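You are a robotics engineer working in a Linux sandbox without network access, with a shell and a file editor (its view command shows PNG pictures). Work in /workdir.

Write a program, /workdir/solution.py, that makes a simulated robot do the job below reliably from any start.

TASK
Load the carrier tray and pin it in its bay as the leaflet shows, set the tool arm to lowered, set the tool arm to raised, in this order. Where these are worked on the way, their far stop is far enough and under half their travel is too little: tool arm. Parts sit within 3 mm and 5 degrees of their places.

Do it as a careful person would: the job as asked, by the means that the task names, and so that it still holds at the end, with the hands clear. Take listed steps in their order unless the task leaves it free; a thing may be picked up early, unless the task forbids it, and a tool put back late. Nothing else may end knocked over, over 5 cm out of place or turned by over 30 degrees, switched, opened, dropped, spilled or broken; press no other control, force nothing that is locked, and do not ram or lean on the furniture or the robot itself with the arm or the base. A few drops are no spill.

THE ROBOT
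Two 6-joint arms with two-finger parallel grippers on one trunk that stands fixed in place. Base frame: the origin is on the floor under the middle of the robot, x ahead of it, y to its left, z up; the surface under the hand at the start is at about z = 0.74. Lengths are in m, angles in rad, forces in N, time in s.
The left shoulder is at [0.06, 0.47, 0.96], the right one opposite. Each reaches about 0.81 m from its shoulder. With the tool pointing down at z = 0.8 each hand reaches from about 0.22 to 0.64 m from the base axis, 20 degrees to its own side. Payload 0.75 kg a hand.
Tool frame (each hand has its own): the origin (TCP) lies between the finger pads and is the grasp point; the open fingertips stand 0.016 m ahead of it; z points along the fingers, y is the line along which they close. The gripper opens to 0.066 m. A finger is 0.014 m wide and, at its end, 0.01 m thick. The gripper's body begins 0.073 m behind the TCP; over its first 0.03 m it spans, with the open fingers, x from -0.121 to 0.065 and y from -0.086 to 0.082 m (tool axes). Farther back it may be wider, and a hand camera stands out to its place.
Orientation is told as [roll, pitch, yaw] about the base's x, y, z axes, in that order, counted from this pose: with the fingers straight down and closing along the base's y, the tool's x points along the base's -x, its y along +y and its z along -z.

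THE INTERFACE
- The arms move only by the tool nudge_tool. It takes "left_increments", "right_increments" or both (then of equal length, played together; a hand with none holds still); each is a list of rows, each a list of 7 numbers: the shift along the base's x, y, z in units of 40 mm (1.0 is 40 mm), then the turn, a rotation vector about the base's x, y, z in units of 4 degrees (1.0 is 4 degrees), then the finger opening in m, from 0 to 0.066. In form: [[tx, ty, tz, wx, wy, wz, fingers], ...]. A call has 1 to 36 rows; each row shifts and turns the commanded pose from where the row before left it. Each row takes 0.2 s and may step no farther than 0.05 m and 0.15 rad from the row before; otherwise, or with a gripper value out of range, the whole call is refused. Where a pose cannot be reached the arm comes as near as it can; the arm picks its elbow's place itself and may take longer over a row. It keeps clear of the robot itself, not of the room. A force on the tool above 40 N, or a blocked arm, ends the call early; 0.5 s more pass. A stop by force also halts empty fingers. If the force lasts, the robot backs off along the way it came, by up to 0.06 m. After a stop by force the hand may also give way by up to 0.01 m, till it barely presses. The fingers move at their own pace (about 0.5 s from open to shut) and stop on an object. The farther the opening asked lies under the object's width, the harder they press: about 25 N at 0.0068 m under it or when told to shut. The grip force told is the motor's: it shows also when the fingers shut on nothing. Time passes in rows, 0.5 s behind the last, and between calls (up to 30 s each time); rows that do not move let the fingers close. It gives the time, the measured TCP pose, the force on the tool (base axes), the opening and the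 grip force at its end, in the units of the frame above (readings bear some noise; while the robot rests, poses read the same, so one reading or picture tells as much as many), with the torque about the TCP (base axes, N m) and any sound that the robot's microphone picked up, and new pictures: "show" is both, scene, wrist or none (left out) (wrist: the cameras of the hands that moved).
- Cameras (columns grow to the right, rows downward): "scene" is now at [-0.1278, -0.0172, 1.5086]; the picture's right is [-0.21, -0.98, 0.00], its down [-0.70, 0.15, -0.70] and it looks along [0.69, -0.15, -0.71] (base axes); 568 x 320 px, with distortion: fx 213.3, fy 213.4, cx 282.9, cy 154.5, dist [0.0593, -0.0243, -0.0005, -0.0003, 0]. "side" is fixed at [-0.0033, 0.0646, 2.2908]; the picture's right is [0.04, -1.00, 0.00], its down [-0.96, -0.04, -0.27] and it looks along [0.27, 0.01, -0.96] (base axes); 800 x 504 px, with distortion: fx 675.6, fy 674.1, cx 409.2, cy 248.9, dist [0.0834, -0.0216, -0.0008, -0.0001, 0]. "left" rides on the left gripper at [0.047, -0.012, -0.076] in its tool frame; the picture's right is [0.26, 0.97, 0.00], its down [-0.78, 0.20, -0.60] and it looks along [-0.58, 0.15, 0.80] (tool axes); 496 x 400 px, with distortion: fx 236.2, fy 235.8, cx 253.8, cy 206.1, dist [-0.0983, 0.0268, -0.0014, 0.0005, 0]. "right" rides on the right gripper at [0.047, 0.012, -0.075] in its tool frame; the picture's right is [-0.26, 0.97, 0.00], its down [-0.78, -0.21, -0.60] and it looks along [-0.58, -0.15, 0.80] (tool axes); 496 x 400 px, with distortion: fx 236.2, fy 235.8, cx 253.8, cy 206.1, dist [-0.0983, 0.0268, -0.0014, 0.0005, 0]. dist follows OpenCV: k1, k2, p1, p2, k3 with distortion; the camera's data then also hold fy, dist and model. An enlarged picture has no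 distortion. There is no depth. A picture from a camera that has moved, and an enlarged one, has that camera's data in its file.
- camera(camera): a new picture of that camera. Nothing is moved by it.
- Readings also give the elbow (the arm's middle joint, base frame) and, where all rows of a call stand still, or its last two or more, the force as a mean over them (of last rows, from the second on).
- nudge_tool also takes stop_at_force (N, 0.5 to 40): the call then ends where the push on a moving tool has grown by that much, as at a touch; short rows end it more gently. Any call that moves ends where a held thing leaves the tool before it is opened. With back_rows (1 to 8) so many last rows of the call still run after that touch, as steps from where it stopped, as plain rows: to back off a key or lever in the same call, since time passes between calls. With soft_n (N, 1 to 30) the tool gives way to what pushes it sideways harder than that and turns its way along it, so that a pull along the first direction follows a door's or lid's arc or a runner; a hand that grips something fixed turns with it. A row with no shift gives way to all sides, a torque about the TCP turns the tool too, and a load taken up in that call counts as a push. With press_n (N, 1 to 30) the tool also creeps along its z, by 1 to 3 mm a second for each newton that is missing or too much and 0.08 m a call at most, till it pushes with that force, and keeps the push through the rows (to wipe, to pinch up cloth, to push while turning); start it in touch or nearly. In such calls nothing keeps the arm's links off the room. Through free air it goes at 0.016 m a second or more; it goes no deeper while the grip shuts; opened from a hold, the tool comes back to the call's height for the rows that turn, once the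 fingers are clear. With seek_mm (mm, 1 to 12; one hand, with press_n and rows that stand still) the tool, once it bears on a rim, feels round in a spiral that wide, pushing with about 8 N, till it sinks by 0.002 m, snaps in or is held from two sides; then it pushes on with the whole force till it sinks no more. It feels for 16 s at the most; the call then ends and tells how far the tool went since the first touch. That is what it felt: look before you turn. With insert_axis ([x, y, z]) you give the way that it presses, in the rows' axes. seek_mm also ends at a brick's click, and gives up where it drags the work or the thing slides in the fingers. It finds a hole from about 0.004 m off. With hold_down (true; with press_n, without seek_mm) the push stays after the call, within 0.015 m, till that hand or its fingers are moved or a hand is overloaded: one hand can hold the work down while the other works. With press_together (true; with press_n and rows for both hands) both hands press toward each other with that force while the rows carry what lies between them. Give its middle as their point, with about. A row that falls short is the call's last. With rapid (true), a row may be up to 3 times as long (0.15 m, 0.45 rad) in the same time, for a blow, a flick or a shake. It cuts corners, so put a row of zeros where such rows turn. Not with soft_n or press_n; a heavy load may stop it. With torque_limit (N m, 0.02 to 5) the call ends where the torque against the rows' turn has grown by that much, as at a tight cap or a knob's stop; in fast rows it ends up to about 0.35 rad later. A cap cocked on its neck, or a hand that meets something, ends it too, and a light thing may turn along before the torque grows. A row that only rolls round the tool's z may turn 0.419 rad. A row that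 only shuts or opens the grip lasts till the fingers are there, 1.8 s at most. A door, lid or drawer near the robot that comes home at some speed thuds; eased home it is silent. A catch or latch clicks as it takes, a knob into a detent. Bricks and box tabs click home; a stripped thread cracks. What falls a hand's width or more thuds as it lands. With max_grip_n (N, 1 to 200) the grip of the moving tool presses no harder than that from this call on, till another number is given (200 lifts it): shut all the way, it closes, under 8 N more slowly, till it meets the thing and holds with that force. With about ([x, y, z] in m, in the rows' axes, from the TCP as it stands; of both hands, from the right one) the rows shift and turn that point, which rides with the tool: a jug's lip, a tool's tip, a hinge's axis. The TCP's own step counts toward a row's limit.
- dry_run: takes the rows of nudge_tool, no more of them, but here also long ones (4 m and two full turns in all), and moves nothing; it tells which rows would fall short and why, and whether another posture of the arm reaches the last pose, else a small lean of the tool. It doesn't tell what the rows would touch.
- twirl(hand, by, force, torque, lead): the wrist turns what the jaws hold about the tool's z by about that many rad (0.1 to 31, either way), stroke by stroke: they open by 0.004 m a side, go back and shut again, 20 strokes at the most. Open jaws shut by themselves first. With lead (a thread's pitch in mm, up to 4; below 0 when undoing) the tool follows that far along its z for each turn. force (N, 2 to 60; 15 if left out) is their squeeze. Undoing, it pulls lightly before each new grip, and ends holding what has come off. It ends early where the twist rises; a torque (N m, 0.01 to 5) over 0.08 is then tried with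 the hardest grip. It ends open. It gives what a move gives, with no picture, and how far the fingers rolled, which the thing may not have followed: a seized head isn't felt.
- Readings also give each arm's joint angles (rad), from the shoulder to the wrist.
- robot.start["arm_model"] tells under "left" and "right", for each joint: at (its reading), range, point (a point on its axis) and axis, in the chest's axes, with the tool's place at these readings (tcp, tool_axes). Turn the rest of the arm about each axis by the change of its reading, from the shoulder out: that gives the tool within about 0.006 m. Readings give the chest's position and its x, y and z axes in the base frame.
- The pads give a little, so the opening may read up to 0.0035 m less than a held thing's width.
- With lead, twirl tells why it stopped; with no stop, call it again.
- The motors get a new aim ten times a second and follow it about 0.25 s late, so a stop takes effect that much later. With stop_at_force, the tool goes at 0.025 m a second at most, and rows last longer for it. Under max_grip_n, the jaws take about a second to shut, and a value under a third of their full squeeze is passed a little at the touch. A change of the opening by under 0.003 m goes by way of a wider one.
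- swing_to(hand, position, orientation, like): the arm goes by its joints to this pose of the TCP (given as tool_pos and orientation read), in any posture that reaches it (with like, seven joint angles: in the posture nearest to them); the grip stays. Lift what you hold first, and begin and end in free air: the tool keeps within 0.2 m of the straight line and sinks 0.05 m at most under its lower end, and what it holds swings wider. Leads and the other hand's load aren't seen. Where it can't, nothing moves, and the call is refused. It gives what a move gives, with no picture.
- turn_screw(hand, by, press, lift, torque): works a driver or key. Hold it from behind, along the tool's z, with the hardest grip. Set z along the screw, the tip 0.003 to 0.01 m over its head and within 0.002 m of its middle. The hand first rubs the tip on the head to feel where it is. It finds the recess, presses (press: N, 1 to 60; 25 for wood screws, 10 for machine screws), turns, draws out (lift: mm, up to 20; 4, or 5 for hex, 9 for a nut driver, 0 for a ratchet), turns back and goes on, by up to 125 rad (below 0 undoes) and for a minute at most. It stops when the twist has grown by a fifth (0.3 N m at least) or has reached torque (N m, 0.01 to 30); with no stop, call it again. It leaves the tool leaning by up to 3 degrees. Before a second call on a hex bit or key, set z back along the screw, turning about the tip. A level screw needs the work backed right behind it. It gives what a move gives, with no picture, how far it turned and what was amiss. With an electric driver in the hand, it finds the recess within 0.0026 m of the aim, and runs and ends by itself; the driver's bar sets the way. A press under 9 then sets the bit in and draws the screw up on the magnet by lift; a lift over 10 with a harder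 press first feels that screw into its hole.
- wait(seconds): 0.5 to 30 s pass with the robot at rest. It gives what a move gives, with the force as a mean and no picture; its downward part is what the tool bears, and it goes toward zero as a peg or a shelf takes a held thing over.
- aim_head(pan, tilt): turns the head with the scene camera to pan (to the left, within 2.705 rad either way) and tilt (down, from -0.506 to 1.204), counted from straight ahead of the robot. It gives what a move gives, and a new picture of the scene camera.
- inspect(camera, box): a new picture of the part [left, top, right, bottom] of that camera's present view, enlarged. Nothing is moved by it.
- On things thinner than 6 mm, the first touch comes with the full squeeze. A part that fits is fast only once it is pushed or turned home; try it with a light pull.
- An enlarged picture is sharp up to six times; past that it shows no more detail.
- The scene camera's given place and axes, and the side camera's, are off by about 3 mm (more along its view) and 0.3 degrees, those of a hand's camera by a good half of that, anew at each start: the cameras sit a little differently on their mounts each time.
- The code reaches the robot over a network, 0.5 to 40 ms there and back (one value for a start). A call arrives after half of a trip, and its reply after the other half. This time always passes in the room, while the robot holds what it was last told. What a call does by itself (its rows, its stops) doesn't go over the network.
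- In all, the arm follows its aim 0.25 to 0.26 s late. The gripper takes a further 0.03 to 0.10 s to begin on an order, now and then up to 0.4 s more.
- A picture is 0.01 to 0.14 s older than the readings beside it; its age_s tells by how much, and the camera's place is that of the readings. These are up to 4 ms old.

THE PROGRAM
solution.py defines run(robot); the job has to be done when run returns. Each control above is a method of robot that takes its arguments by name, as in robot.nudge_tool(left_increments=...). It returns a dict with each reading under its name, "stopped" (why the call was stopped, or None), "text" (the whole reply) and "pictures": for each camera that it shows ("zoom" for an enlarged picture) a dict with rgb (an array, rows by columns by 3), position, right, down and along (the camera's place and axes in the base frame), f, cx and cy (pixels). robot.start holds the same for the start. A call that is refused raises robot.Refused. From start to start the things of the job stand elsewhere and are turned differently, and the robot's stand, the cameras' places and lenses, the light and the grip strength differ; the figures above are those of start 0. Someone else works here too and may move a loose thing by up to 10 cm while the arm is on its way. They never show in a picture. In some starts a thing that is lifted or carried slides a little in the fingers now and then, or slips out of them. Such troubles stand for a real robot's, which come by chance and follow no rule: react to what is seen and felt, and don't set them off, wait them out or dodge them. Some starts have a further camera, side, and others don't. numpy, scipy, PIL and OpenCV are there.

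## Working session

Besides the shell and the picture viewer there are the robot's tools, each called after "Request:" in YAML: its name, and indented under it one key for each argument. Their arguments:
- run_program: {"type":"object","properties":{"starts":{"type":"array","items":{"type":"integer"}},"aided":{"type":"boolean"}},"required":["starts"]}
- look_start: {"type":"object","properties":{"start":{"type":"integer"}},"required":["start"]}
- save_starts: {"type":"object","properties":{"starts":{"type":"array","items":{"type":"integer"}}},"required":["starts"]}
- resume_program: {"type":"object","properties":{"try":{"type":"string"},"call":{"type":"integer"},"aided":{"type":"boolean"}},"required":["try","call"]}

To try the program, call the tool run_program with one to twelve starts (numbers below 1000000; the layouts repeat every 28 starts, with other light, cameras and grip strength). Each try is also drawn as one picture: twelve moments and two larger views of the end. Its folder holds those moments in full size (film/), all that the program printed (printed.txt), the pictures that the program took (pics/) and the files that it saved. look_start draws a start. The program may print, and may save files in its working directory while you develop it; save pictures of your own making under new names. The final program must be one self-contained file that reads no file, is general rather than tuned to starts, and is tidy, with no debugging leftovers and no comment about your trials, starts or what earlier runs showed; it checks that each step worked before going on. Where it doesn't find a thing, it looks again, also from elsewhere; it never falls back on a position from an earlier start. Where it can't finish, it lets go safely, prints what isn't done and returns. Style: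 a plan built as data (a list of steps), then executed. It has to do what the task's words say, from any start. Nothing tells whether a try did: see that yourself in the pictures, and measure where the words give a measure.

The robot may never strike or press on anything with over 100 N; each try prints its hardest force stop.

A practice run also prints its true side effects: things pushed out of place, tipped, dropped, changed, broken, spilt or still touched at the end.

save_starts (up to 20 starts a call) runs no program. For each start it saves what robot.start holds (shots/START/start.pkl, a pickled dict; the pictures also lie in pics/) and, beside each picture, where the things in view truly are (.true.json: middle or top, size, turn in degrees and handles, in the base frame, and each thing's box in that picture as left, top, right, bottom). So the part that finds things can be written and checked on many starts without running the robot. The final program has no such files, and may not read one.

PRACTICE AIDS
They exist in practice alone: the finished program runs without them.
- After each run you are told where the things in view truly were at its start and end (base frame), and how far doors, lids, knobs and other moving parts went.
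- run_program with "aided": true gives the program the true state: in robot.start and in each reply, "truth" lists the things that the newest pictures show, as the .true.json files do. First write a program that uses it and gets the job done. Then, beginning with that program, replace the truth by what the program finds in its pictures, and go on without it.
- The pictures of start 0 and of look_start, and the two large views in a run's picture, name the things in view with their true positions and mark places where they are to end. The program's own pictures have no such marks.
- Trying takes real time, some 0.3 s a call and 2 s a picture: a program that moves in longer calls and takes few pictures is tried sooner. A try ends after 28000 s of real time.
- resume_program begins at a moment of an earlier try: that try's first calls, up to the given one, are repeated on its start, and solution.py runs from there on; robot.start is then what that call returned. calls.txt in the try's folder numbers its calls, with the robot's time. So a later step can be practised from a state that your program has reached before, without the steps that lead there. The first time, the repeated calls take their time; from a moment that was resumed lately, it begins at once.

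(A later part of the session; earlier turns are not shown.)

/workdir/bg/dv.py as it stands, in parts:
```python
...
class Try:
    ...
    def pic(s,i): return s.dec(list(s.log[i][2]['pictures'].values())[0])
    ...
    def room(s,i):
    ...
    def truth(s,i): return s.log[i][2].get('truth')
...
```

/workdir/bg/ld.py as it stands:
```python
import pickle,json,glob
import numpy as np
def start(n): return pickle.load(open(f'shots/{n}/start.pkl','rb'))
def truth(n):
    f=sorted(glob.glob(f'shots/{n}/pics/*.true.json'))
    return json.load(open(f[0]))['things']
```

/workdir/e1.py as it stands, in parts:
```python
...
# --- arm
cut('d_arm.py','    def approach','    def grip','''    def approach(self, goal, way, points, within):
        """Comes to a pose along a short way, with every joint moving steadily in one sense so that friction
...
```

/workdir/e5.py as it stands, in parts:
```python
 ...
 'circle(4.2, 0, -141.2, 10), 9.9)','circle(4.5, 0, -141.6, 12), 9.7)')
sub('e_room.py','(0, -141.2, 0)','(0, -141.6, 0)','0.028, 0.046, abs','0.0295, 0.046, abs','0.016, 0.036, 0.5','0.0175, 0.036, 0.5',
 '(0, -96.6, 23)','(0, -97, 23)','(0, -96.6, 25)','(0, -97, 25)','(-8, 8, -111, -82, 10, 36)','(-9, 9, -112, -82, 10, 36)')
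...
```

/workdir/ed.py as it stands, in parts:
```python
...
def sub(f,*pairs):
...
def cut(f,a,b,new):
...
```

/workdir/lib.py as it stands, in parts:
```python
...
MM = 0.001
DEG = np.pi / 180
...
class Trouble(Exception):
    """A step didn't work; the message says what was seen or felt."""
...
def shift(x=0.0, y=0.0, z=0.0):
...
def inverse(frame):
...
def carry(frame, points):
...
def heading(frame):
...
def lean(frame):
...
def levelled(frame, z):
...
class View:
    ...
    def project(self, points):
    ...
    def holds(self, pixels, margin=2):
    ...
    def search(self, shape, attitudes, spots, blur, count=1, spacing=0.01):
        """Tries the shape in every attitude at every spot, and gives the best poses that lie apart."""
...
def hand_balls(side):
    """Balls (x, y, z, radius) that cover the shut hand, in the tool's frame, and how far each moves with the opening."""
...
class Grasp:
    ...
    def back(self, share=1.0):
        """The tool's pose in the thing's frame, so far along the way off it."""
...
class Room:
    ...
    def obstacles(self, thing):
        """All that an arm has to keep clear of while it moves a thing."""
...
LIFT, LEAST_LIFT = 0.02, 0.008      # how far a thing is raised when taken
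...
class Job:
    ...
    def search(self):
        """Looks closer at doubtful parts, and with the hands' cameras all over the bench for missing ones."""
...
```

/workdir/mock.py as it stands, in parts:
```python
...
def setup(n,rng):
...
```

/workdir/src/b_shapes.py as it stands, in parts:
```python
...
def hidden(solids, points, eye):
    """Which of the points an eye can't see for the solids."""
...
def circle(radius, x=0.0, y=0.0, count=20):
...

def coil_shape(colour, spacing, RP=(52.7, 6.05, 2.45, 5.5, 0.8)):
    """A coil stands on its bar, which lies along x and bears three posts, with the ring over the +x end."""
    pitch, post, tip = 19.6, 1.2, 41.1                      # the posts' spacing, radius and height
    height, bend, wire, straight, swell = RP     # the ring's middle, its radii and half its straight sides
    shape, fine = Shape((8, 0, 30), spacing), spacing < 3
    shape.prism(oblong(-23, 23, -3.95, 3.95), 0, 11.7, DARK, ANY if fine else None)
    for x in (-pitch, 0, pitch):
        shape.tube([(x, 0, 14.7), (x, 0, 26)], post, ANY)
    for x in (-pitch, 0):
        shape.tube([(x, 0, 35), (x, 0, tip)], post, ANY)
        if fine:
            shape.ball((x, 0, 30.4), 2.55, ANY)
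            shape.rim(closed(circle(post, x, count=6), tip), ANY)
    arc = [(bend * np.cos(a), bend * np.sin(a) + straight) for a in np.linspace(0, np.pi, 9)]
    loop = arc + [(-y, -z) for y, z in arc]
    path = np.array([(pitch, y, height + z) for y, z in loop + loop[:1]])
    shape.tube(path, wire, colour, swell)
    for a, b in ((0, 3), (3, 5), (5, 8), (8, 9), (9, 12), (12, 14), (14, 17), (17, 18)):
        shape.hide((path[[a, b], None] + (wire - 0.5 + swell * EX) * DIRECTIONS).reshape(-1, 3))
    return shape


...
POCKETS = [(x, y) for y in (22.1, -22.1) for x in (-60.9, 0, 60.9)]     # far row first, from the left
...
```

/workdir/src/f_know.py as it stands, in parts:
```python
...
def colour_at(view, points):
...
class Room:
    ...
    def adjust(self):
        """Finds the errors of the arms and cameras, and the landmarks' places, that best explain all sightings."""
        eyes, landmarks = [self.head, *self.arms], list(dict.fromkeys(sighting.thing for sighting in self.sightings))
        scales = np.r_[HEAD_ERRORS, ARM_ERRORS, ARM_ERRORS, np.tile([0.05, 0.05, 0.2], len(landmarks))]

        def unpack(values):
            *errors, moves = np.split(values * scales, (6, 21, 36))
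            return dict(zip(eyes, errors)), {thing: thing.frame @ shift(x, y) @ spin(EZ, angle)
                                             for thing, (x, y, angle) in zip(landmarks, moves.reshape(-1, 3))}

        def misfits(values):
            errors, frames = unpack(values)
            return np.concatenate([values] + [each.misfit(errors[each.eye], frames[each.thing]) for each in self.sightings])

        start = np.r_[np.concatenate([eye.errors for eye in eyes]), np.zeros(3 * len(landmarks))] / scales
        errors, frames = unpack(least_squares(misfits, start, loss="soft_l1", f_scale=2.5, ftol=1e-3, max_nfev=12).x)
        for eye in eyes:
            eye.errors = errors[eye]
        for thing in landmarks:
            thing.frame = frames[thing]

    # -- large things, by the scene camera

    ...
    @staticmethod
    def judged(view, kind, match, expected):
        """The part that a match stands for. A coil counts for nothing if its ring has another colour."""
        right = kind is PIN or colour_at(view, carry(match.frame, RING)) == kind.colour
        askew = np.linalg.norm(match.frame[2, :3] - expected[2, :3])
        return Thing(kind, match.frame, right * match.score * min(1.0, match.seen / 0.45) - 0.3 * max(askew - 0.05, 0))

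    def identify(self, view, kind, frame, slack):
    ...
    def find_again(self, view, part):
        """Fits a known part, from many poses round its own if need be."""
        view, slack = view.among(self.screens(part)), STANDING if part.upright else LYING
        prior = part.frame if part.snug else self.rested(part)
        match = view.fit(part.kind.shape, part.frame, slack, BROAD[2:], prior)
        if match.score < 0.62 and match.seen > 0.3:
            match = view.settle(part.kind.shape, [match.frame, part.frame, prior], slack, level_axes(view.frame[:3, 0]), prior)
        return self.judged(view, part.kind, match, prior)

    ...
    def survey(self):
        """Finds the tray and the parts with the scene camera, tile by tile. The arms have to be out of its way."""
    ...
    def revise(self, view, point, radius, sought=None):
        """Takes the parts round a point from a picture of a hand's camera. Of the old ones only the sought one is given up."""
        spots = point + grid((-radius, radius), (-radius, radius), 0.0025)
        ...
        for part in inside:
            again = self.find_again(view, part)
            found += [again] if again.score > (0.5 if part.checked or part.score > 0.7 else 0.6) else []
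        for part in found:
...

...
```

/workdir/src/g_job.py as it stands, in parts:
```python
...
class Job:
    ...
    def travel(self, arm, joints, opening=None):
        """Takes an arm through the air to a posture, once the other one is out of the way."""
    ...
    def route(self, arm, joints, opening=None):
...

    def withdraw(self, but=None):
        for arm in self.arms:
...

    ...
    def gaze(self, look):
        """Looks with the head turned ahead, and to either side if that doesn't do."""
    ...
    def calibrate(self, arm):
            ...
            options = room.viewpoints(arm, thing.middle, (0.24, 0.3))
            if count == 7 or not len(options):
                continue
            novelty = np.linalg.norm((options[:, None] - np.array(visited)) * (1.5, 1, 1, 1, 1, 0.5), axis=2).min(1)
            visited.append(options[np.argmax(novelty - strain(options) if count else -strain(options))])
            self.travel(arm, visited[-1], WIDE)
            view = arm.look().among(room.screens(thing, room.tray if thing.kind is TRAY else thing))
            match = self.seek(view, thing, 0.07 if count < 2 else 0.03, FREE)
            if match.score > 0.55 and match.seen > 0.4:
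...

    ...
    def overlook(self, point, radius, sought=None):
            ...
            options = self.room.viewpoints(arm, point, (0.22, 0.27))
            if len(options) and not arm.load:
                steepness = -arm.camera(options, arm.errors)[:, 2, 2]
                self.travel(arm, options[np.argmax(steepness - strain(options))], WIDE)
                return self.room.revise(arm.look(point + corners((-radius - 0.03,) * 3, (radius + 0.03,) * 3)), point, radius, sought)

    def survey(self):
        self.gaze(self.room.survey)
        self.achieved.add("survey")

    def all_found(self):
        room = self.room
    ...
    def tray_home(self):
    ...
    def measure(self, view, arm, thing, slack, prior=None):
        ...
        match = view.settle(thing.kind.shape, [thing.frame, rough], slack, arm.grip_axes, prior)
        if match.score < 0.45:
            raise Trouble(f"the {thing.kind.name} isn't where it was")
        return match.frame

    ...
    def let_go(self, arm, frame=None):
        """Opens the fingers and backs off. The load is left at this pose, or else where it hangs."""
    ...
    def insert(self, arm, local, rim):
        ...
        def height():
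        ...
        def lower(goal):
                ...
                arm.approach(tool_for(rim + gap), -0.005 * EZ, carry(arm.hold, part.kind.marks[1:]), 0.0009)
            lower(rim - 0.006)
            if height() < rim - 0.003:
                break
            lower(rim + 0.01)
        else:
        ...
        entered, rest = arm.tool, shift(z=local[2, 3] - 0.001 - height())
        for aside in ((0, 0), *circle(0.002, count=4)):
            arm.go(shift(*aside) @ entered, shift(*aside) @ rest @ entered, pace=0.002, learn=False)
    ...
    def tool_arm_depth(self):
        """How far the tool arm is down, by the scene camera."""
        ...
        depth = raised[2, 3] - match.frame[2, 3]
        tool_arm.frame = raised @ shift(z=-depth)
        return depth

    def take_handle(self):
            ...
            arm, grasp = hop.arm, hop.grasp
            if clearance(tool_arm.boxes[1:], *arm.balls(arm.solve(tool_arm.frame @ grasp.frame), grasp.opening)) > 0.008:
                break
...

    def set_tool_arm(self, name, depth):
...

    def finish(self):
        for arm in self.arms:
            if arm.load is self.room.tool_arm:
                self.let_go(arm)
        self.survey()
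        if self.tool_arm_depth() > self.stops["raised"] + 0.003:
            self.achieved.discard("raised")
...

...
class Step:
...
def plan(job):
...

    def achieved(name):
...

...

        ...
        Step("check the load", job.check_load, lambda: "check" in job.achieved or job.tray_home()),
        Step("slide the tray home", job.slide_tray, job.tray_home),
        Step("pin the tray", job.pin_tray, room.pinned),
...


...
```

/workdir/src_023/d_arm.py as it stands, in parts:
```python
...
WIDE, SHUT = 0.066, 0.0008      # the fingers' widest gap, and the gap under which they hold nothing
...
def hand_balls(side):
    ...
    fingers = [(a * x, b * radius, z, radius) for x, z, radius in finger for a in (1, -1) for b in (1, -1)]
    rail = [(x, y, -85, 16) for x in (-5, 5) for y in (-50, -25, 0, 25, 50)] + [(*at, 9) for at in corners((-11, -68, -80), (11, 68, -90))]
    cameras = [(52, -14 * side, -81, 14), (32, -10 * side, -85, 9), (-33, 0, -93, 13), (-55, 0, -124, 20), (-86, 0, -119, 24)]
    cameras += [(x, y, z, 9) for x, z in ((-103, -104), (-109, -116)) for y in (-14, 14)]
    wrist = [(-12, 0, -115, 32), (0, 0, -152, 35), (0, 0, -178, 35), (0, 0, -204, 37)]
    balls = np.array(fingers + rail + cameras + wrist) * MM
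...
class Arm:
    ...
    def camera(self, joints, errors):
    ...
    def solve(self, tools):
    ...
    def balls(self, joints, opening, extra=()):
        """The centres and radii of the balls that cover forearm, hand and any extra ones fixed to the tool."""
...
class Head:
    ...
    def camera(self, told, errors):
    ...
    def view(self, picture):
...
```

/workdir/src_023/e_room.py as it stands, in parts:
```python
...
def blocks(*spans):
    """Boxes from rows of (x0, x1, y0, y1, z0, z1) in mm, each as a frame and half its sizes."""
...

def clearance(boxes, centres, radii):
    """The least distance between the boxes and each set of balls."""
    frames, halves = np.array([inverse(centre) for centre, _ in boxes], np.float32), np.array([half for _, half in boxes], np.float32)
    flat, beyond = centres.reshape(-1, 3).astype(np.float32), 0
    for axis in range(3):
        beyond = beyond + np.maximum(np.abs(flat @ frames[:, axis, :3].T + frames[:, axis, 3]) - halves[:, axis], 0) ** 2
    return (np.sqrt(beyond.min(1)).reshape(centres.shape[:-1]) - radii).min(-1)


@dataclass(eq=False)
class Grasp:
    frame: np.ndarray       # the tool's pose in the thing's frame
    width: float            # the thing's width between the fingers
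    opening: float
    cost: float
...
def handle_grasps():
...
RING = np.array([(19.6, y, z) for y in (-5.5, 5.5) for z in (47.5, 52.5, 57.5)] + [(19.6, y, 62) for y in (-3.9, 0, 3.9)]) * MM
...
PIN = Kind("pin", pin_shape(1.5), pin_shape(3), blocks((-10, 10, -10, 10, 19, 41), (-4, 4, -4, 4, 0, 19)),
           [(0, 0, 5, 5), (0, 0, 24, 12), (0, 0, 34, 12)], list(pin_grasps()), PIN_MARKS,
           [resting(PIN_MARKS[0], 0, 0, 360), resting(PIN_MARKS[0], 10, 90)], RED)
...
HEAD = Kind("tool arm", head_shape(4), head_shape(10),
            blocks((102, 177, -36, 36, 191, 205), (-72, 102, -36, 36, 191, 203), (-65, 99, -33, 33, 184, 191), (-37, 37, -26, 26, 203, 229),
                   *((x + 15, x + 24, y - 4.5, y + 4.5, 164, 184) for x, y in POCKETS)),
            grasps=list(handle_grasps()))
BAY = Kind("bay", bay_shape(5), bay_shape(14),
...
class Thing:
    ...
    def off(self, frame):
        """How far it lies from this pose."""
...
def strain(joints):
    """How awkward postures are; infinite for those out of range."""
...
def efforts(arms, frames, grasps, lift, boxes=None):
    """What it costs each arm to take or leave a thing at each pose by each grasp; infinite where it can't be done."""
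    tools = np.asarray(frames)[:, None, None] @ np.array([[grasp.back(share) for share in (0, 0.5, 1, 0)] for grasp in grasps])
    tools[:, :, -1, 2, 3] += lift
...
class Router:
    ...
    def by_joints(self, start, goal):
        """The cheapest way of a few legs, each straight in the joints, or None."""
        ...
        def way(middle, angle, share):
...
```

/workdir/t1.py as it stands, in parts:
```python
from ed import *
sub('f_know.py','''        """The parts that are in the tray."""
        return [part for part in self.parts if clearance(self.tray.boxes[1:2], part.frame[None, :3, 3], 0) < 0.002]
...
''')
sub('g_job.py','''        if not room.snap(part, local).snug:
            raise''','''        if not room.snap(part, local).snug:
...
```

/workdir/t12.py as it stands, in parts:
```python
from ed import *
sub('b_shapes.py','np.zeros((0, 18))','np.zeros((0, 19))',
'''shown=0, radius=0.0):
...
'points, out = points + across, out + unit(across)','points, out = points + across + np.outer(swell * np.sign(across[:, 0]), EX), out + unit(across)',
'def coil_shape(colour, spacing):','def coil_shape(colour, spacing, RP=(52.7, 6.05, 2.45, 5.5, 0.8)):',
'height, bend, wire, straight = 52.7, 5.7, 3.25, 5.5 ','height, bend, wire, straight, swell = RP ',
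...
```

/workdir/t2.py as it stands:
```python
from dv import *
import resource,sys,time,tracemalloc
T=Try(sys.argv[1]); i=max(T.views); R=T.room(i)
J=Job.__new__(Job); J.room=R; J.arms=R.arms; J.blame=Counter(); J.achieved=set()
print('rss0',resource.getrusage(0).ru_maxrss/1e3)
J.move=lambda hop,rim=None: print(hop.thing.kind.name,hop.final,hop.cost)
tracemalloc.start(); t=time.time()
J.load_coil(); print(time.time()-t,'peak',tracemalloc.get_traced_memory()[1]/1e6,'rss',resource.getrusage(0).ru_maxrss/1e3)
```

```bash
cd /workdir; grep -n "STEP pin" runs/024_start3013/dev.txt; n=$(grep -n "STEP pin" runs/024_start3013/dev.txt | head -1 | cut -d: -f1); tail -n +$n runs/024_start3013/dev.txt | grep -v "parts\|approach" | head -75 | cut -c1-150
```

```text
349:[400 1062s] STEP pin the tray 6
399:[448 1165s] STEP pin the tray 5
[400 1062s] STEP pin the tray 6
[400 1063s]   hop pin left final 1.9 from [260.0 137.7 740.1|-0.3 -0.2 -1.1] to [365.1 -52.7 741.0|-0.0 -0.0 -179.7] lean 30 w 0.02 gc 0.2
[403 1072s]     go miss [ 3.1 -4.4  3.1] [-0.5 -0.7 -0.2] F [ 1.1 -1.6  2.9]
[404 1073s]     measure pin 0.81 1.0 moved [1.5 -0.3 1.0|0.1 0.1 -0.5]
[405 1074s]     go miss [ 1.  -2.2  1.3] [-0.4 -0.3 -0.3] F [ 2.7 -2.2  3.1]
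[407 1076s]   grip 0.0 gap 18.4
[408 1076s]     go miss [-0.9 -0.2 -3.4] [0.1 0.1 0.2] F [ 3.4 -2.9 -5.2]
[409 1078s]     hold 0.76 0.5 moved [0.1 -1.2 0.7|-0.1 0.0 0.0] vs grasp [1.8 0.4 0.9|-0.0 0.0 -0.2]
[412 1085s]     hold 0.81 0.5 moved [-0.3 0.0 -0.4|-0.0 -0.1 0.0] vs grasp [1.4 0.4 0.5|-0.0 -0.1 -0.2]
[412 1085s]     tray 0.7 0.21 moved [0.3 -0.5 1.8|-0.1 0.3 -0.1] load in tray [-0.9 -142.0 34.5|0.4 -0.1 -89.5]
[413 1087s]     go miss [-0.6 -0.6 -0.8] [-0.3 -0.   0.2] F [-0.6  1.6  2.9]
[414 1088s]     hold 0.87 0.49 moved [0.4 -0.3 0.4|0.0 0.2 -0.0] vs grasp [1.9 0.2 0.9|0.0 0.1 -0.2]
[414 1091s]     tray 0.61 0.15 moved [-0.1 0.1 -0.8|-0.3 -0.3 0.1] load in tray [0.5 -142.8 17.7|0.4 0.4 -89.9]
[418 1096s]     hold 0.87 0.49 moved [-0.0 -0.1 0.0|-0.1 0.1 -0.0] vs grasp [1.8 0.1 0.9|-0.0 0.2 -0.2]
[418 1099s]     tray 0.63 0.13 moved [0.4 0.2 0.8|0.5 0.1 -0.2] load in tray [-1.9 -142.1 12.0|-0.6 0.3 -89.7]
[421 1103s]     go miss [-0.1 -0.1  5.1] [-0.1  0.   0.1] F [-4.   5.7  7.9]
[422 1104s]     go miss [-0.3  0.9 -5.7] [0.3 0.2 0.5] F [ 2.9 -7.5 -5.6]
[423 1105s]     go miss [-0.3  1.9 -5.1] [0.4 0.1 0.1] F [-5.3 12.7  0.9]
[424 1106s]     hold 0.87 0.49 moved [-0.1 0.0 0.0|-0.0 0.1 -0.0] vs grasp [1.7 0.2 0.9|-0.0 0.3 -0.2]
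[424 1109s]     tray 0.65 0.13 moved [0.3 0.0 0.0|-0.1 0.0 -0.1] load in tray [-2.2 -141.9 12.5|-0.1 0.4 -89.8]
[426 1113s]     hold 0.87 0.49 moved [-0.1 -0.0 -0.1|-0.0 0.1 -0.0] vs grasp [1.6 0.1 0.9|-0.1 0.4 -0.2]
[426 1115s]     tray 0.62 0.14 moved [-0.6 -0.0 0.0|0.0 -0.1 0.2] load in tray [0.3 -141.8 15.0|0.1 0.1 -90.0]
[427 1118s]     go miss [ 0.2 -0.6  4. ] [-0.2 -0.   0.1] F [-1.  -0.8  4.2]
[428 1119s]     go miss [-0.4  2.8 -6.4] [0.7 0.2 0.5] F [ 2.  -4.7 -6.3]
[429 1120s]     go miss [-0.6  1.2 -3.5] [0.4 0.2 0.1] F [ 0.1 -1.5  1.5]
[430 1121s]     hold 0.88 0.49 moved [-0.0 -0.0 0.1|-0.0 0.1 -0.0] vs grasp [1.6 0.1 1.0|-0.1 0.5 -0.2]
[430 1125s]     tray 0.63 0.14 moved [-0.0 -0.7 -0.0|0.0 0.0 -0.6] load in tray [0.0 -141.6 14.6|-0.4 0.2 -89.3]
[431 1127s]     hold 0.87 0.49 moved [-0.1 -0.0 0.0|-0.0 0.1 -0.0] vs grasp [1.5 0.1 1.0|-0.1 0.6 -0.2]
[431 1131s]     tray 0.64 0.14 moved [-0.0 -0.1 0.4|-0.1 0.0 0.0] load in tray [-0.0 -141.4 14.1|-0.3 0.3 -89.4]
[432 1133s]     go miss [ 0.  -0.9  5. ] [-0.4 -0.1  0.1] F [-2.3  3.7  2.5]
[433 1134s]     go miss [ 0.   3.  -6.2] [0.7 0.3 0.5] F [ 0.2  0.5 -5.9]
[433 1134s] TROUBLE the pin doesn't go in
[435 1136s]     go miss [-0.4  2.5 -4.2] [0.6 0.1 0.1] F [-0.7  1.1 -5. ]
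[435 1136s] STEP survey the bench 6
[439 1150s]   tray [506.0 -51.4 750.0|-0.0 -0.0 -90.1] in bay [0.1 -2.3 10.0|0.0 0.0 -0.1]
[440 1151s] STEP free the hands 6
[443 1160s]     hold 0.89 0.49 moved [-0.5 0.0 -0.5|0.0 0.1 -0.0] vs grasp [1.0 0.1 0.5|-0.1 0.6 -0.3]
[444 1161s]     go miss [-1.  -0.7  0.3] [ 0.1 -0.1 -0.1] F [ 1.8 -3.2  3.6]
[445 1162s]     go miss [ 0.6 -1.6  2.6] [-0.6 -0.3  0.1] F [-0.5 -0.9  7.2]
[447 1164s]   grip 0.036 gap 35.9
[448 1165s]     go miss [-0.6  1.1 -6.4] [0.8 0.1 0.1] F [  4.6 -11.   -4.3]
[448 1165s] STEP pin the tray 5
[448 1167s]   hop pin right final 1.8 from [298.2 -134.0 750.0|0.0 0.0 120.0] to [364.4 -51.1 741.0|-0.0 -0.0 -150.1] lean 30 w 0.02 gc 0.2
[454 1180s]     go miss [ 1.2 -0.9  1. ] [ 0.2 -0.2 -0.5] F [1.3 2.7 2.9]
[455 1181s]     measure pin 0.8 1.0 moved [3.2 -2.0 3.3|0.1 0.0 2.1]
[456 1182s]     go miss [ 0.7 -0.8 -0.2] [ 0.   0.1 -0.2] F [0.9 2.4 3.2]
[457 1183s]   grip 0.0 gap 18.5
[458 1184s]     go miss [0.2 1.  2. ] [ 0.4 -0.1  0.1] F [-0.1 -1.2 -6. ]
[459 1185s]     hold 0.84 0.46 moved [-1.8 -0.5 -0.2|-0.1 0.1 -0.0] vs grasp [0.5 -0.3 0.4|-0.3 0.1 0.4]
[461 1189s]     hold 0.82 0.46 moved [-0.0 -0.3 0.2|0.0 0.0 -0.0] vs grasp [0.4 -0.6 0.6|-0.2 0.1 0.4]
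[461 1189s]     tray 0.7 0.19 moved [-0.7 -1.6 1.5|-0.1 -0.3 -0.1] load in tray [1.2 -142.0 32.4|0.1 -0.2 -60.2]
[462 1190s]     go miss [-0.1 -0.5 -1. ] [-0.2 -0.   0. ] F [-1.1  1.1  2.6]
[463 1191s]     hold 0.83 0.46 moved [0.7 -0.2 0.6|0.2 -0.0 0.0] vs grasp [1.2 -0.8 1.2|-0.0 0.1 0.4]
[463 1193s]     tray 0.66 0.12 moved [0.2 0.1 -0.6|-0.3 0.4 -0.1] load in tray [0.9 -142.6 17.5|0.8 -0.5 -59.9]
[465 1196s]     hold 0.87 0.46 moved [0.1 -0.1 0.2|0.1 0.0 -0.0] vs grasp [1.3 -0.9 1.4|0.1 0.1 0.4]
[465 1199s]     tray 0.65 0.12 moved [-0.4 0.0 -0.1|0.1 -0.1 0.1] load in tray [0.7 -141.5 15.3|-0.2 -0.1 -60.0]
[466 1201s]     go miss [ 0.1 -0.3  0.6] [ 0.1 -0.  -0.2] F [0.6 2.3 2.7]
[467 1203s]     go miss [0.8 1.1 8.8] [ 0.4 -0.4 -0.1] F [-11.  -15.6  15.2]
[468 1205s]     go miss [-0.1  0.7  8.6] [ 0.1 -0.4  0.1] F [-11.1 -12.4  14.8]
[469 1207s]     go miss [ 1.6 -0.2  8.8] [ 0.1 -0.7 -0.1] F [ -6.7 -13.1  14.3]
[470 1210s]     go miss [0.6 0.6 9.2] [ 0.5 -0.5  0.4] F [ -6.8 -11.2  14.2]
[471 1212s]     go miss [0.7 1.2 2. ] [ 0.5 -0.3 -0.2] F [-2.4 -5.7  4.2]
[473 1214s]   grip 0.036 gap 36.4
[474 1215s]     go miss [ 0.8 -0.8  0.7] [-0.   0.  -0.1] F [ 4.4  9.  -5.3]
[475 1218s]     tray 0.62 0.29 moved [0.7 -0.2 0.4|-0.2 0.0 0.2]
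[475 1219s]     measure pin 0.77 0.62 moved [0.3 1.3 -1.6|-1.0 -1.7 0.0]
[475 1219s] STEP lower the tool arm 4
[476 1221s]   depth 3.7
[479 1228s]     measure tool arm 0.64 1.0 moved [8.9 -1.3 -5.0|-0.2 -1.9 0.1]
[480 1230s]     go miss [ 0.6 -0.3 -0.9] [-0.7  0.1  0.2] F [-7.7 -2.5  3.1]
[481 1231s]   grip 0.0 gap 13.5
[482 1232s]     go miss [ 0.3 -0.3  3.9] [ 0.3 -0.3  0.3] F [-14.4  -3.9   9.1]
[483 1234s] SOUND ['heard: thud']
[483 1234s]     go miss [ 0.4 -0.2  4.3] [ 0.3 -0.5  0.6] F [-17.   -5.9   9.9]
[484 1236s]     go miss [ 0.3 -0.1  8.3] [ 0.8 -0.6  0.5] F [-6.  -4.7 13.7]
```

```bash
cd /workdir; cat > t14.py <<'EOF'
from dv import *
import re
ims=[]
for run in ('024_start8003','024_start3013','023_start10','024_start2030'):
    T=Try(run); L=[int(l[1:].split()[0]) for l in open(f'runs/{run}/dev.txt') if re.search(r'depth 8',l)]; i=L[0]-1
    print(run,i,[(t['name'][:6],t['centre'],t.get('now')) for t in T.truth(i) if 'feeler' in t['name']],[(t['centre'],t['yaw'],t['tilt']) for t in T.truth(i) if 'coil' in t['name']])
    j=[int(l[1:].split()[0]) for l in open(f'runs/{run}/dev.txt') if re.search(r'depth ',l)][-1]-1
    for k in (i,j):
        im=T.pic(k)['rgb'][...,::-1]; ims.append(cv2.resize((255*(im/255.)**.7).astype('uint8')[40:,100:470],None,fx=1.05,fy=1.05))
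cv2.imwrite('pics/m.png',np.vstack([np.hstack(ims[0::2]),np.hstack(ims[1::2])]))
EOF
rm -f pics/m.png; python3 t14.py
```

```text
024_start8003 423 [('sixth ', [0.533, -0.13, 0.836], 0.0032), ('fifth ', [0.533, -0.069, 0.836], 0.0032), ('fourth', [0.533, -0.008, 0.836], 0.0032)] [([0.577, 0.012, 0.795], -90.0, 0), ([0.533, -0.11, 0.795], -90.0, 0), ([0.533, 0.011, 0.795], -90.0, 0), ([0.578, -0.111, 0.795], -90.0, 0), ([0.533, -0.049, 0.795], -90.0, 0), ([0.578, -0.05, 0.795], -91.0, 0)]
024_start3013 484 [('third ', [0.527, -0.13, 0.836], 0.0032), ('sixth ', [0.483, -0.13, 0.836], 0.0032), ('second', [0.527, -0.069, 0.836], 0.0032), ('fifth ', [0.483, -0.069, 0.836], 0.0032), ('fourth', [0.483, -0.008, 0.836], 0.0032)] [([0.483, -0.049, 0.795], -90.0, 0), ([0.483, -0.11, 0.795], -90.0, 0), ([0.527, -0.111, 0.795], -90.0, 0), ([0.483, 0.012, 0.795], -90.0, 0), ([0.527, 0.01, 0.795], -90.0, 0), ([0.527, -0.051, 0.795], -90.0, 0)]
023_start10 362 [('sixth ', [0.533, -0.03, 0.836], 0.0032), ('third ', [0.577, -0.03, 0.836], 0.0032), ('fifth ', [0.533, 0.031, 0.836], 0.0032), ('second', [0.577, 0.031, 0.836], 0.0032), ('fourth', [0.533, 0.092, 0.836], 0.0032), ('first ', [0.577, 0.092, 0.836], 0.0032)] [([0.578, 0.111, 0.795], -91.0, 0), ([0.533, -0.01, 0.795], -91.0, 0), ([0.534, 0.111, 0.795], -90.0, 0), ([0.577, -0.012, 0.795], -91.0, 0), ([0.534, 0.051, 0.795], -90.0, 0), ([0.577, 0.05, 0.795], -90.0, 0)]
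024_start2030 421 [('sixth ', [0.533, -0.03, 0.836], 0.0032), ('third ', [0.577, -0.03, 0.836], 0.0032), ('fifth ', [0.533, 0.031, 0.836], 0.0032), ('second', [0.577, 0.031, 0.836], 0.0032), ('fourth', [0.533, 0.092, 0.836], 0.0032), ('first ', [0.577, 0.092, 0.836], 0.0032)] [([0.578, 0.111, 0.795], -90.0, 0), ([0.534, -0.011, 0.795], -90.0, 0), ([0.534, 0.11, 0.795], -90.0, 0), ([0.578, -0.011, 0.795], -90.0, 0), ([0.534, 0.049, 0.795], -90.0, 0), ([0.577, 0.05, 0.795], -90.0, 0)]
```

View /workdir/pics/m.png

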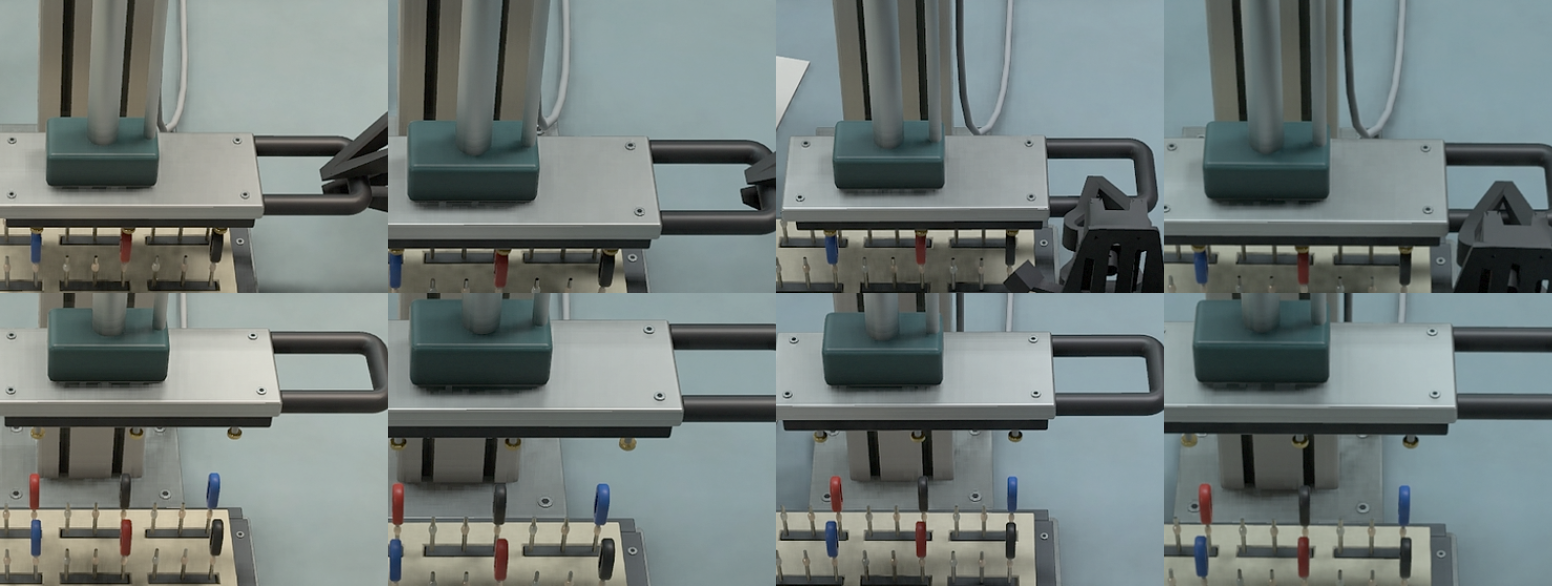

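```bash
cd /workdir; cat > t15.py <<'EOF'
from ed import *
sub('b_shapes.py','def coil_shape(colour, spacing, RP=(52.7, 6.05, 2.45, 5.5, 0.8)):','def coil_shape(colour, spacing):',
'''    height, bend, wire, straight, swell = RP     # the ring's middle, its radii and half its straight sides
''','''    height, bend, wire, straight = 53.0, 6.05, 2.4, 5.85    # the ring's middle, its radii and half its straight sides
    swell = 0.85
''')
cut('d_arm.py','    rail = [','    wrist = [(-12','''    rail = [(x, y, z, 14) for x in (-16, 16) for y in np.linspace(-71, 71, 7) for z in (-87, -104)]
    cameras = [(52, -14 * side, -81, 14), (32, -10 * side, -85, 9), (-33, 0, -93, 13), (-55, 0, -124, 20), (-86, 0, -117, 24)]
    cameras += [(x, y, z, 9) for x, z in ((-101, -95), (-112, -112)) for y in (-14, 14)]
''')
cut('e_room.py','def clearance(','@dataclass(eq=False)\nclass Grasp','''def clearance(boxes, centres, radii):
    """The least distance between the boxes and each set of balls."""
    def nearest(points):
        beyond = (np.abs(points @ frames[:, axis, :3].T + frames[:, axis, 3]) - halves[:, axis] for axis in range(3))
        return np.sqrt(sum(np.maximum(part, 0) ** 2 for part in beyond).min(1))

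    frames = np.array([inverse(centre) for centre, _ in boxes], np.float32)
    halves = np.array([half for _, half in boxes], np.float32)
    flat = centres.reshape(-1, 3).astype(np.float32)
    distances = np.concatenate([nearest(points) for points in np.array_split(flat, len(flat) // 2000 + 1)])
    return (distances.reshape(centres.shape[:-1]) - radii).min(-1)


''')
sub('e_room.py','''    tools = np.asarray(frames)[:, None, None]''','''    if len(frames) > 60:
        return np.concatenate([efforts(arms, frames[k:k + 60], grasps, lift, boxes) for k in range(0, len(frames), 60)], 1)
    tools = np.asarray(frames)[:, None, None]''',
'''            blocks((102, 177, -36, 36, 191, 205), (-72, 102, -36, 36, 191, 203), (-65, 99, -33, 33, 184, 191), (-37, 37, -26, 26, 203, 229),
                   *((x + 15, x + 24, y - 4.5, y + 4.5, 164, 184) for x, y in POCKETS)),''',
'''            blocks((102, 179, -38, 38, 189, 207), (-75, 104, -39, 39, 189, 205), (-67, 101, -35, 35, 182, 191),
                   (-40, 40, -29, 29, 203, 231), *((x + 14, x + 25, y - 5.5, y + 5.5, 163, 184) for x, y in POCKETS)),''')
sub('f_know.py','''            thing.frame = frames[thing]
''','''            thing.frame = frames[thing]
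        self.tool_arm.frame = levelled(self.bay.frame, self.tool_arm.frame[2, 3])
''',
'''        """The part that a match stands for. A coil counts for nothing if its ring has another colour."""
        right = kind is PIN or colour_at(view, carry(match.frame, RING)) == kind.colour
''','''        """The part that a match stands for. A coil counts for nothing if its ring has another colour."""
        ring = carry(match.frame, RING)
        ring = ring[view.holds(view.project(ring)) & ~hidden(view.solids, ring, view.frame[:3, 3])]
        right = kind is PIN or (colour_at(view, ring) == kind.colour if len(ring) > 3 else known)
''','def judged(view, kind, match, expected):','def judged(view, kind, match, expected, known=False):',
'return self.judged(view, part.kind, match, prior)','return self.judged(view, part.kind, match, prior, known=True)',
'again.score > (0.5 if part.checked or part.score > 0.7 else 0.6)','again.score > (0.47 if part.checked or part.score > 0.7 else 0.6)')
sub('g_job.py','''    def withdraw(self, but=None):''','''    def visit(self, arm, options, merits):
        """Takes an arm, with its fingers wide, to the best of these postures to which there is a way."""
        self.withdraw(arm)
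        router = self.router(arm, WIDE)
        for joints in options[np.argsort(-merits)[:12]]:
            if router.by_joints(arm.joints, joints) is not None:
                self.route(arm, joints, WIDE)
                return True
        return False

    def withdraw(self, but=None):''',
'''            if count == 7 or not len(options):
                continue
            novelty = np.linalg.norm((options[:, None] - np.array(visited)) * (1.5, 1, 1, 1, 1, 0.5), axis=2).min(1)
            visited.append(options[np.argmax(novelty - strain(options) if count else -strain(options))])
            self.travel(arm, visited[-1], WIDE)
''','''            novelty = np.linalg.norm((options[:, None] - np.array(visited)) * (1.5, 1, 1, 1, 1, 0.5), axis=2).min(1)
            if count == 7 or not self.visit(arm, options, (count > 0) * novelty - strain(options)):
                continue
            visited.append(arm.joints)
''',
'''            if len(options) and not arm.load:
                steepness = -arm.camera(options, arm.errors)[:, 2, 2]
                self.travel(arm, options[np.argmax(steepness - strain(options))], WIDE)
                return''','''            steepness = -arm.camera(options, arm.errors)[:, 2, 2] if len(options) else 0
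            if not arm.load and self.visit(arm, options, steepness - strain(options)):
                return''',
'''        self.gaze(self.room.survey)
        self.achieved.add("survey")
''','''        self.gaze(self.room.survey)
        self.tool_arm_depth()
        self.achieved.add("survey")
''',
'''        if match.score < 0.45:
            raise Trouble(f"the {thing.kind.name} isn't where it was")''','''        if match.score < 0.42:
            raise Trouble(f"the {thing.kind.name} isn't where it was")''',
'''            lower(rim - 0.006)
            if height() < rim - 0.003:''','''            lower(rim - 0.006)
            if height() > rim - 0.003 and arm.force[2] < 8:     # held up by nothing but the joints' friction
                lower(rim - 0.011)
            if height() < rim - 0.003:''',
'''        for aside in ((0, 0), *circle(0.002, count=4)):''','''        for aside in ((0, 0), *circle(0.002, count=4), *circle(0.0035, count=6 * (part.kind is PIN))):''',
'''        tool_arm.frame = raised @ shift(z=-depth)
''','''        tool_arm.frame = raised @ shift(z=-depth * (depth > 0.006))
''',
'''*arm.balls(arm.solve(tool_arm.frame @ grasp.frame), grasp.opening)) > 0.008:''','''*arm.balls(arm.solve(tool_arm.frame @ grasp.frame), grasp.opening)) > 0.005:''',
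'''    def finish(self):
        for arm in self.arms:
            if arm.load is self.room.tool_arm:
                self.let_go(arm)
        self.survey()
''','''    def leave_handle(self):
        for arm in self.arms:
            if arm.load is self.room.tool_arm:
                self.let_go(arm)
        self.survey()

    def make_headroom(self):
        self.set_tool_arm("raised", 0.0)
        self.leave_handle()

    def finish(self):
        self.leave_handle()
''',
'''        Step("slide the tray home"''','''        Step("make room under the tool arm", job.make_headroom, lambda: job.tray_home() or room.tool_arm.off(room.bay.frame) < MM, 3),
        Step("slide the tray home"''')
sub('e_room.py','''            grasps=list(handle_grasps()))''','''            grasps=list(handle_grasps()), marks=[(0, 0, 0)])''')
EOF
python3 t15.py; ./mk.sh; cat mock.py
```

```text
from dv import *
import lib,ld,sys,time,traceback
LAY=pickle.load(open('layouts.pkl','rb'))
CUR=[None]
class Robot:
    class Refused(Exception): pass
    def __init__(s,n): s.start=ld.start(n); s.calls=0; s.rows=0; s.gap={'left':WIDE,'right':WIDE}; s.q={}; s.T={}
    def reply(s):
        s.calls+=1; r=dict(stopped=None)
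        for h in s.q: r.update({f'{h}_joint angles':np.insert(s.q[h],2,0),f'{h}_tool_pos':s.T[h][:3,3],f'{h}_finger_gap':s.gap[h],f'{h}_wrist_force':[0,0,0]})
        return r
    def wait(s,seconds): return s.reply()
    def swing_to(s,hand,position,orientation,like):
        s.q[hand]=np.delete(like,2); s.T[hand]=links(1 if hand=='left' else -1,s.q[hand])[1]; return s.reply()
    def nudge_tool(s,**k):
        (name,rows),=k.items(); h=name.split('_')[0]; assert 1<=len(rows)<=36
        for r in rows:
            r=np.array(r); assert np.linalg.norm(r[:3])*.04<=.05 and np.linalg.norm(r[3:6])*4*DEG<=.15 and 0<=r[6]<=.066,r
            s.T[h]=pose(s.T[h][:3,3]+r[:3]*.04,turn(r[3:6]*4*DEG)@s.T[h][:3,:3]); s.rows+=1
        aim=s.T[h]; a=CUR[0].arms[h=='right']
        if a.load is CUR[0].room.tool_arm: z=(aim@a.hold)[2,3]; s.T[h]=shift(z=np.clip(z,BENCH-.08,BENCH)-z)@aim
        s.q[h]=postures(1 if h=='left' else -1,s.T[h]); s.gap[h]=rows[-1][6] or s.width; r=s.reply(); s.T[h]=aim; return r
def setup(n,rng):
    flip=n//100; n%=100; L=LAY[n]; rb=Robot(n); J=Job(rb); R=J.room; T=L['things']
    B=tpose([t for t in T if t['name']=='tool arm'][0]); R.bay=Thing(BAY,B); R.rack=Thing(RACK,B@shift(.2605,-.16)); R.tool_arm=Thing(HEAD,B)
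    R.tray=Thing(TRAY,levelled(tpose([t for t in T if t['name']=='carrier tray'][0]),BENCH)); R.leaflet=Thing(LEAFLET,L['leaflet']); R.surveys=1
    R.order=[(COILS[c],seat(k)) for k,c in enumerate((RED,DARK,BLUE,BLUE,RED,DARK))]; cols=list(rng.permutation([RED,DARK,BLUE]*2))
    for t in T:
        if t['name'] in('sample coil','index pin'):
            k=PIN if t['name']=='index pin' else COILS[cols.pop()]; F=tpose(t)
            if t['tilt']>30:
                Rm=spin(EZ,t['yaw']*DEG)@spin(EX,t['tilt']*DEG*(-1)**flip); F=pose(t['centre'])@Rm@shift(z=-.0205 if k is PIN else -.0335)
                if k is PIN and flip: F=F@spin(EZ,np.pi)
                F[2,3]+=max(0,R.on_surface(np.array([t['centre']]))[0,2]+(.01 if k is PIN else .0088)-carry(F,k.marks[0])[2])
            R.parts.append(Thing(k,F,.9,True))
    for a in R.arms: a.margin=0
    J.achieved|={'left','right'}
    return rb,J
Arm.lag=lambda s,j,sense: np.zeros(6)
class NoView:
    def among(s,x): return s
    def fit(s,sh,f,*a): return Match(f,1,1,None)
Arm.look=lambda s,p=None: NoView()
def _sv(s,pan=0):
    l=inverse(s.bay.frame)@s.tray.frame
    if abs(l[0,3])<.01 and l[1,3]>0: s.move_tray(s.bay.frame@HOME)
Room.survey=_sv
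Room.revise=lambda s,*a: None
Job.measure=lambda s,v,a,t,*k: t.frame
Head.aim=lambda s,p: None
Job.measure_tray=lambda s,v,a: None
Job.measure_hold=lambda s,v,a: True
def depth(s):
    a=[a for a in s.arms if a.load is s.room.tool_arm]
    d=float(np.clip(BENCH-(a[0].tool@a[0].hold)[2,3],0,.08)) if a else 0.
    s.room.tool_arm.frame=s.room.bay.frame@shift(z=-d); return d
Job.tool_arm_depth=depth
_take=Job.take
def take(s,hop):
    s.arms[0].robot.width=hop.grasp.width; OUT.append(f"{hop.thing.kind.name[:3]}{hop.arm.name[0].upper()}{'' if hop.final else '>'}{hop.cost:.0f}/{180-lean(hop.grasp.frame)/DEG:.0f}"); return _take(s,hop)
Job.take=take
_th=Job.take_handle
def th(s): s.arms[0].robot.width=.0136; a=_th(s); OUT.append(f'handle{a.name[0]} {180-lean(a.tool)/DEG:.0f}'); return a
Job.take_handle=th
_follow=Arm.follow
def follow(s,path,learn=True):
    J=CUR[0]
    if not np.isnan(path).any() and len(path)>6:
        near=[t for t in J.room.things(()) if t.kind in(*COILS.values(),PIN,TRAY,HEAD) and clearance(t.boxes,np.array([[s.frames(q)[1][:3,3]] for q in (path[0],path[-1])]),0).min()<.012]
        near+=J.room.riders() if s.load is J.room.tray else []
        g=Router(s,J.room.boxes(*near),min(s.gap,s.opening or 1)).gaps(path).min(); MIN[0]=min(MIN[0],g)
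    return _follow(s,path,learn)
Arm.follow=follow
if __name__=='__main__':
  for n in eval(sys.argv[1]):
    OUT=[]; MIN=[1]; rb,J=setup(n,np.random.default_rng(n)); CUR[0]=J; lib.Job=lambda r:J; t0=time.time()
    import io,contextlib; buf=io.StringIO()
    try:
        with contextlib.redirect_stdout(buf): lib.run(rb)
    except Exception: traceback.print_exc()
    print(n,f'{time.time()-t0:.0f}s calls {rb.calls} rows {rb.rows} gap {MIN[0]*1e3:.0f}',' '.join(OUT),*[l[:70] for l in dict.fromkeys(buf.getvalue().split('\n'))],flush=True)
```

```bash
cd /workdir; for s in 1019; do OMP_NUM_THREADS=1 timeout 200 python3 t2.py 024_start$s; done; rm -rf bg; mkdir bg; cp lib.py mock.py dv.py mont.py ld.py layouts.pkl bg/; ln -s ../shots bg/shots; cd bg; (OMP_NUM_THREADS=1 timeout 1700 python3 mock.py "[2,18,22,11,19,0,4,6,8,10,12,16,24,26]" > a.txt 2>&1 &  OMP_NUM_THREADS=1 timeout 1700 python3 mock.py "[3,14,23,21,20,1,5,7,9,13,15,17,25,27]" > b.txt 2>&1 &) ; sleep 420; cat a.txt b.txt
```

```text
rss0 127.796
red coil False 5.3923482234393525
14.903162479400635 peak 142.426767 rss 281.5
2 61s calls 139 rows 1612 gap 4 blaR>4/15 blaL0/15 redR>7/30 redL0/15 blaR>4/0 blaL0/15 bluR>5/45 bluL0/15 redR>13/50 redL2/15 load coil 6: there is no way to get at the blue coil Not done: load coil 6, clear the tray's way, bring the tray to the bay 
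18 71s calls 238 rows 2746 gap 2 bluL1/15 redR>12/50 redL0/15 blaR>5/45 blaL0/15 blaR>5/15 blaL2/15 bluR>4/15 bluL0/15 redR>5/15 redL2/15 pinR>4/30 traL0/0 traR1/10 pinR2/30 handler 90 
22 77s calls 235 rows 2766 gap 2 bluL0/15 redR>6/65 redL0/15 blaR>4/15 blaL0/15 redR>7/55 redL0/15 bluR>4/15 bluL1/15 blaR>8/45 blaL0/15 pinR>4/30 traL0/0 traL1/10 pinR2/30 handler 90 
11 83s calls 218 rows 2477 gap 2 blaL0/15 redR>3/15 redL0/15 bluR>4/15 bluL0/15 bluL>12/45 bluL2/15 blaR>4/15 blaL0/15 redR>8/65 redL2/15 traL0/0 traR1/10 pinL2/30 handler 90 
19 71s calls 201 rows 2249 gap 2 blaL0/15 blaL1/30 redR>9/55 redL2/15 bluL>5/55 bluL0/15 redR>5/15 redL2/15 bluR>5/15 bluL2/15 traL0/0 traR1/10 pinL2/30 handler 90 
3 77s calls 219 rows 2507 gap 2 blaL1/30 redR>4/15 redL0/15 redR>5/15 redL2/15 blaL>13/50 blaL0/15 bluR>5/55 bluL0/15 bluR>8/45 bluL2/15 traL0/0 traR1/10 pinL2/30 handler 90 
14 63s calls 212 rows 2335 gap 2 bluL0/15 bluL>5/45 bluL0/15 blaR>10/50 blaL0/15 redR>4/15 redL0/15 redR>5/15 redL2/15 blaL>8/55 blaL2/15 traL0/0 traL1/10 pinL2/30 handler 90 
23 76s calls 226 rows 2646 gap 2 bluL1/30 blaR>4/15 blaL0/15 blaR>5/30 blaL0/15 redR>10/55 redL2/15 redR>6/30 redL2/15 bluR>6/65 bluL0/15 pinR>7/45 traL1/10 traR1/10 pinR2/30 handler 90 
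21 67s calls 216 rows 2420 gap 2 blaL0/15 bluL>11/45 bluL0/15 bluR>4/15 bluL0/15 redL>5/45 redL0/15 blaR>5/15 blaL2/15 redR>5/15 redL2/15 traL0/0 traL1/10 pinL2/30 handler 90 
20 62s calls 203 rows 2325 gap 2 bluL1/30 blaL2/30 redR>6/65 redL0/15 bluR>4/15 bluL0/15 blaR>6/65 blaL0/15 redR>8/75 redL2/15 traL0/0 traL1/10 pinL2/30 handler 90 
```

```bash
cd /workdir; cat > t16.py <<'EOF'
from mock import *
np.set_printoptions(precision=0,suppress=True,linewidth=200)
n=int(sys.argv[1]); rb,J=setup(n,np.random.default_rng(n)); R=J.room
allp=list(R.parts)
for p in allp:
    R.parts=[p]; G=p.kind.grasps; boxes=R.obstacles(p); res=[]
    for arm in J.arms:
        tools=p.frame@np.array([[g.back(s) for s in (0,.5,1,0)] for g in G]); tools[:,-1,2,3]+=LEAST_LIFT
        j=arm.solve(tools); ok=np.isfinite(strain(j).max(-1))&(np.ptp(j,axis=-2).max(-1)<.9)
        for k in np.flatnonzero(ok):
            c,r=arm.balls(j[k],G[k].opening); g=clearance(boxes,c,r).min(); res.append((g,arm,k,c,r))
    res.sort(key=lambda x:-x[0]); print(p.kind.name,carry(inverse(R.bay.frame),p.frame[:3,3])*1e3,round(heading(inverse(R.bay.frame)@p.frame)/DEG),round(lean(p.frame)/DEG),len(res),'best',round(res[0][0]*1e3,1))
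    if res[0][0]<.005:
        for g,arm,k,c,r in res[:6]:
            gs=np.array([[clearance(boxes,c[s,b:b+1],r[b]) for b in range(len(r))] for s in range(4)]); s,b=np.unravel_index(gs.argmin(),gs.shape)
            print('   ',round(g*1e3,1),arm.name,G[k].width,round(180-lean(G[k].frame)/DEG),'stage',s,'ball',b,(hand_balls(arm.side)[0][b-6]*1e3),'in bay',carry(inverse(R.bay.frame),c[s,b])*1e3)
EOF
OMP_NUM_THREADS=1 timeout 300 python3 t16.py 2; cat bg/a.txt bg/b.txt | tail -n +1 | cut -c1-40 | tr '\n' ';'
```

```text
black coil [335.   3.   0.] 176 0 214 best 51.9
red coil [200.   2.   0.] -149 0 141 best 24.7
black coil [ 170. -232.    0.] 45 0 236 best 31.5
blue coil [ -7. -61.  10.] 178 0 266 best 44.2
blue coil [ 170. -143.   13.] -150 95 15 best -4.5
    -4.5 right 0.046 100 stage 0 ball 7 [ 2. -5. 12.  5.] in bay [ 198. -122.   16.]
    -8.7 right 0.0065 105 stage 2 ball 63 [-101.  -14.  -95.    9.] in bay [103. -38. 189.]
    -9.0 right 0.0065 105 stage 2 ball 65 [-112.  -14. -112.    9.] in bay [ 98. -30. 200.]
    -9.0 right 0.0065 105 stage 2 ball 65 [-112.  -14. -112.    9.] in bay [ 99. -31. 204.]
    -9.0 right 0.0065 105 stage 1 ball 65 [-112.  -14. -112.    9.] in bay [ 97. -28. 183.]
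    -17.1 right 0.046 85 stage 2 ball 62 [ -86.    0. -117.   24.] in bay [108. -36. 182.]
red coil [21. 24. 10.] 55 0 138 best 5.9
pin [ -52. -276.    0.] 134 0 153 best 22.6
2 61s calls 139 rows 1612 gap 4 blaR>4/1;18 71s calls 238 rows 2746 gap 2 bluL1/1;22 77s calls 235 rows 2766 gap 2 bluL0/1;11 83s calls 218 rows 2477 gap 2 blaL0/1;19 71s calls 201 rows 2249 gap 2 blaL0/1;0 70s calls 204 rows 2312 gap 2 redL0/15;4 53s calls 201 rows 2220 gap 2 bluL0/15;6 50s calls 186 rows 2070 gap 2 blaL0/15;8 86s calls 229 rows 2525 gap 2 redL1/15;3 77s calls 219 rows 2507 gap 2 blaL1/30;14 63s calls 212 rows 2335 gap 2 bluL0/1;23 76s calls 226 rows 2646 gap 2 bluL1/3;21 67s calls 216 rows 2420 gap 2 blaL0/1;20 62s calls 203 rows 2325 gap 2 bluL1/3;1 90s calls 234 rows 2726 gap 2 redL1/30;5 73s calls 207 rows 2413 gap 2 bluL0/15;7 112s calls 241 rows 2710 gap 2 redL>6/;
```

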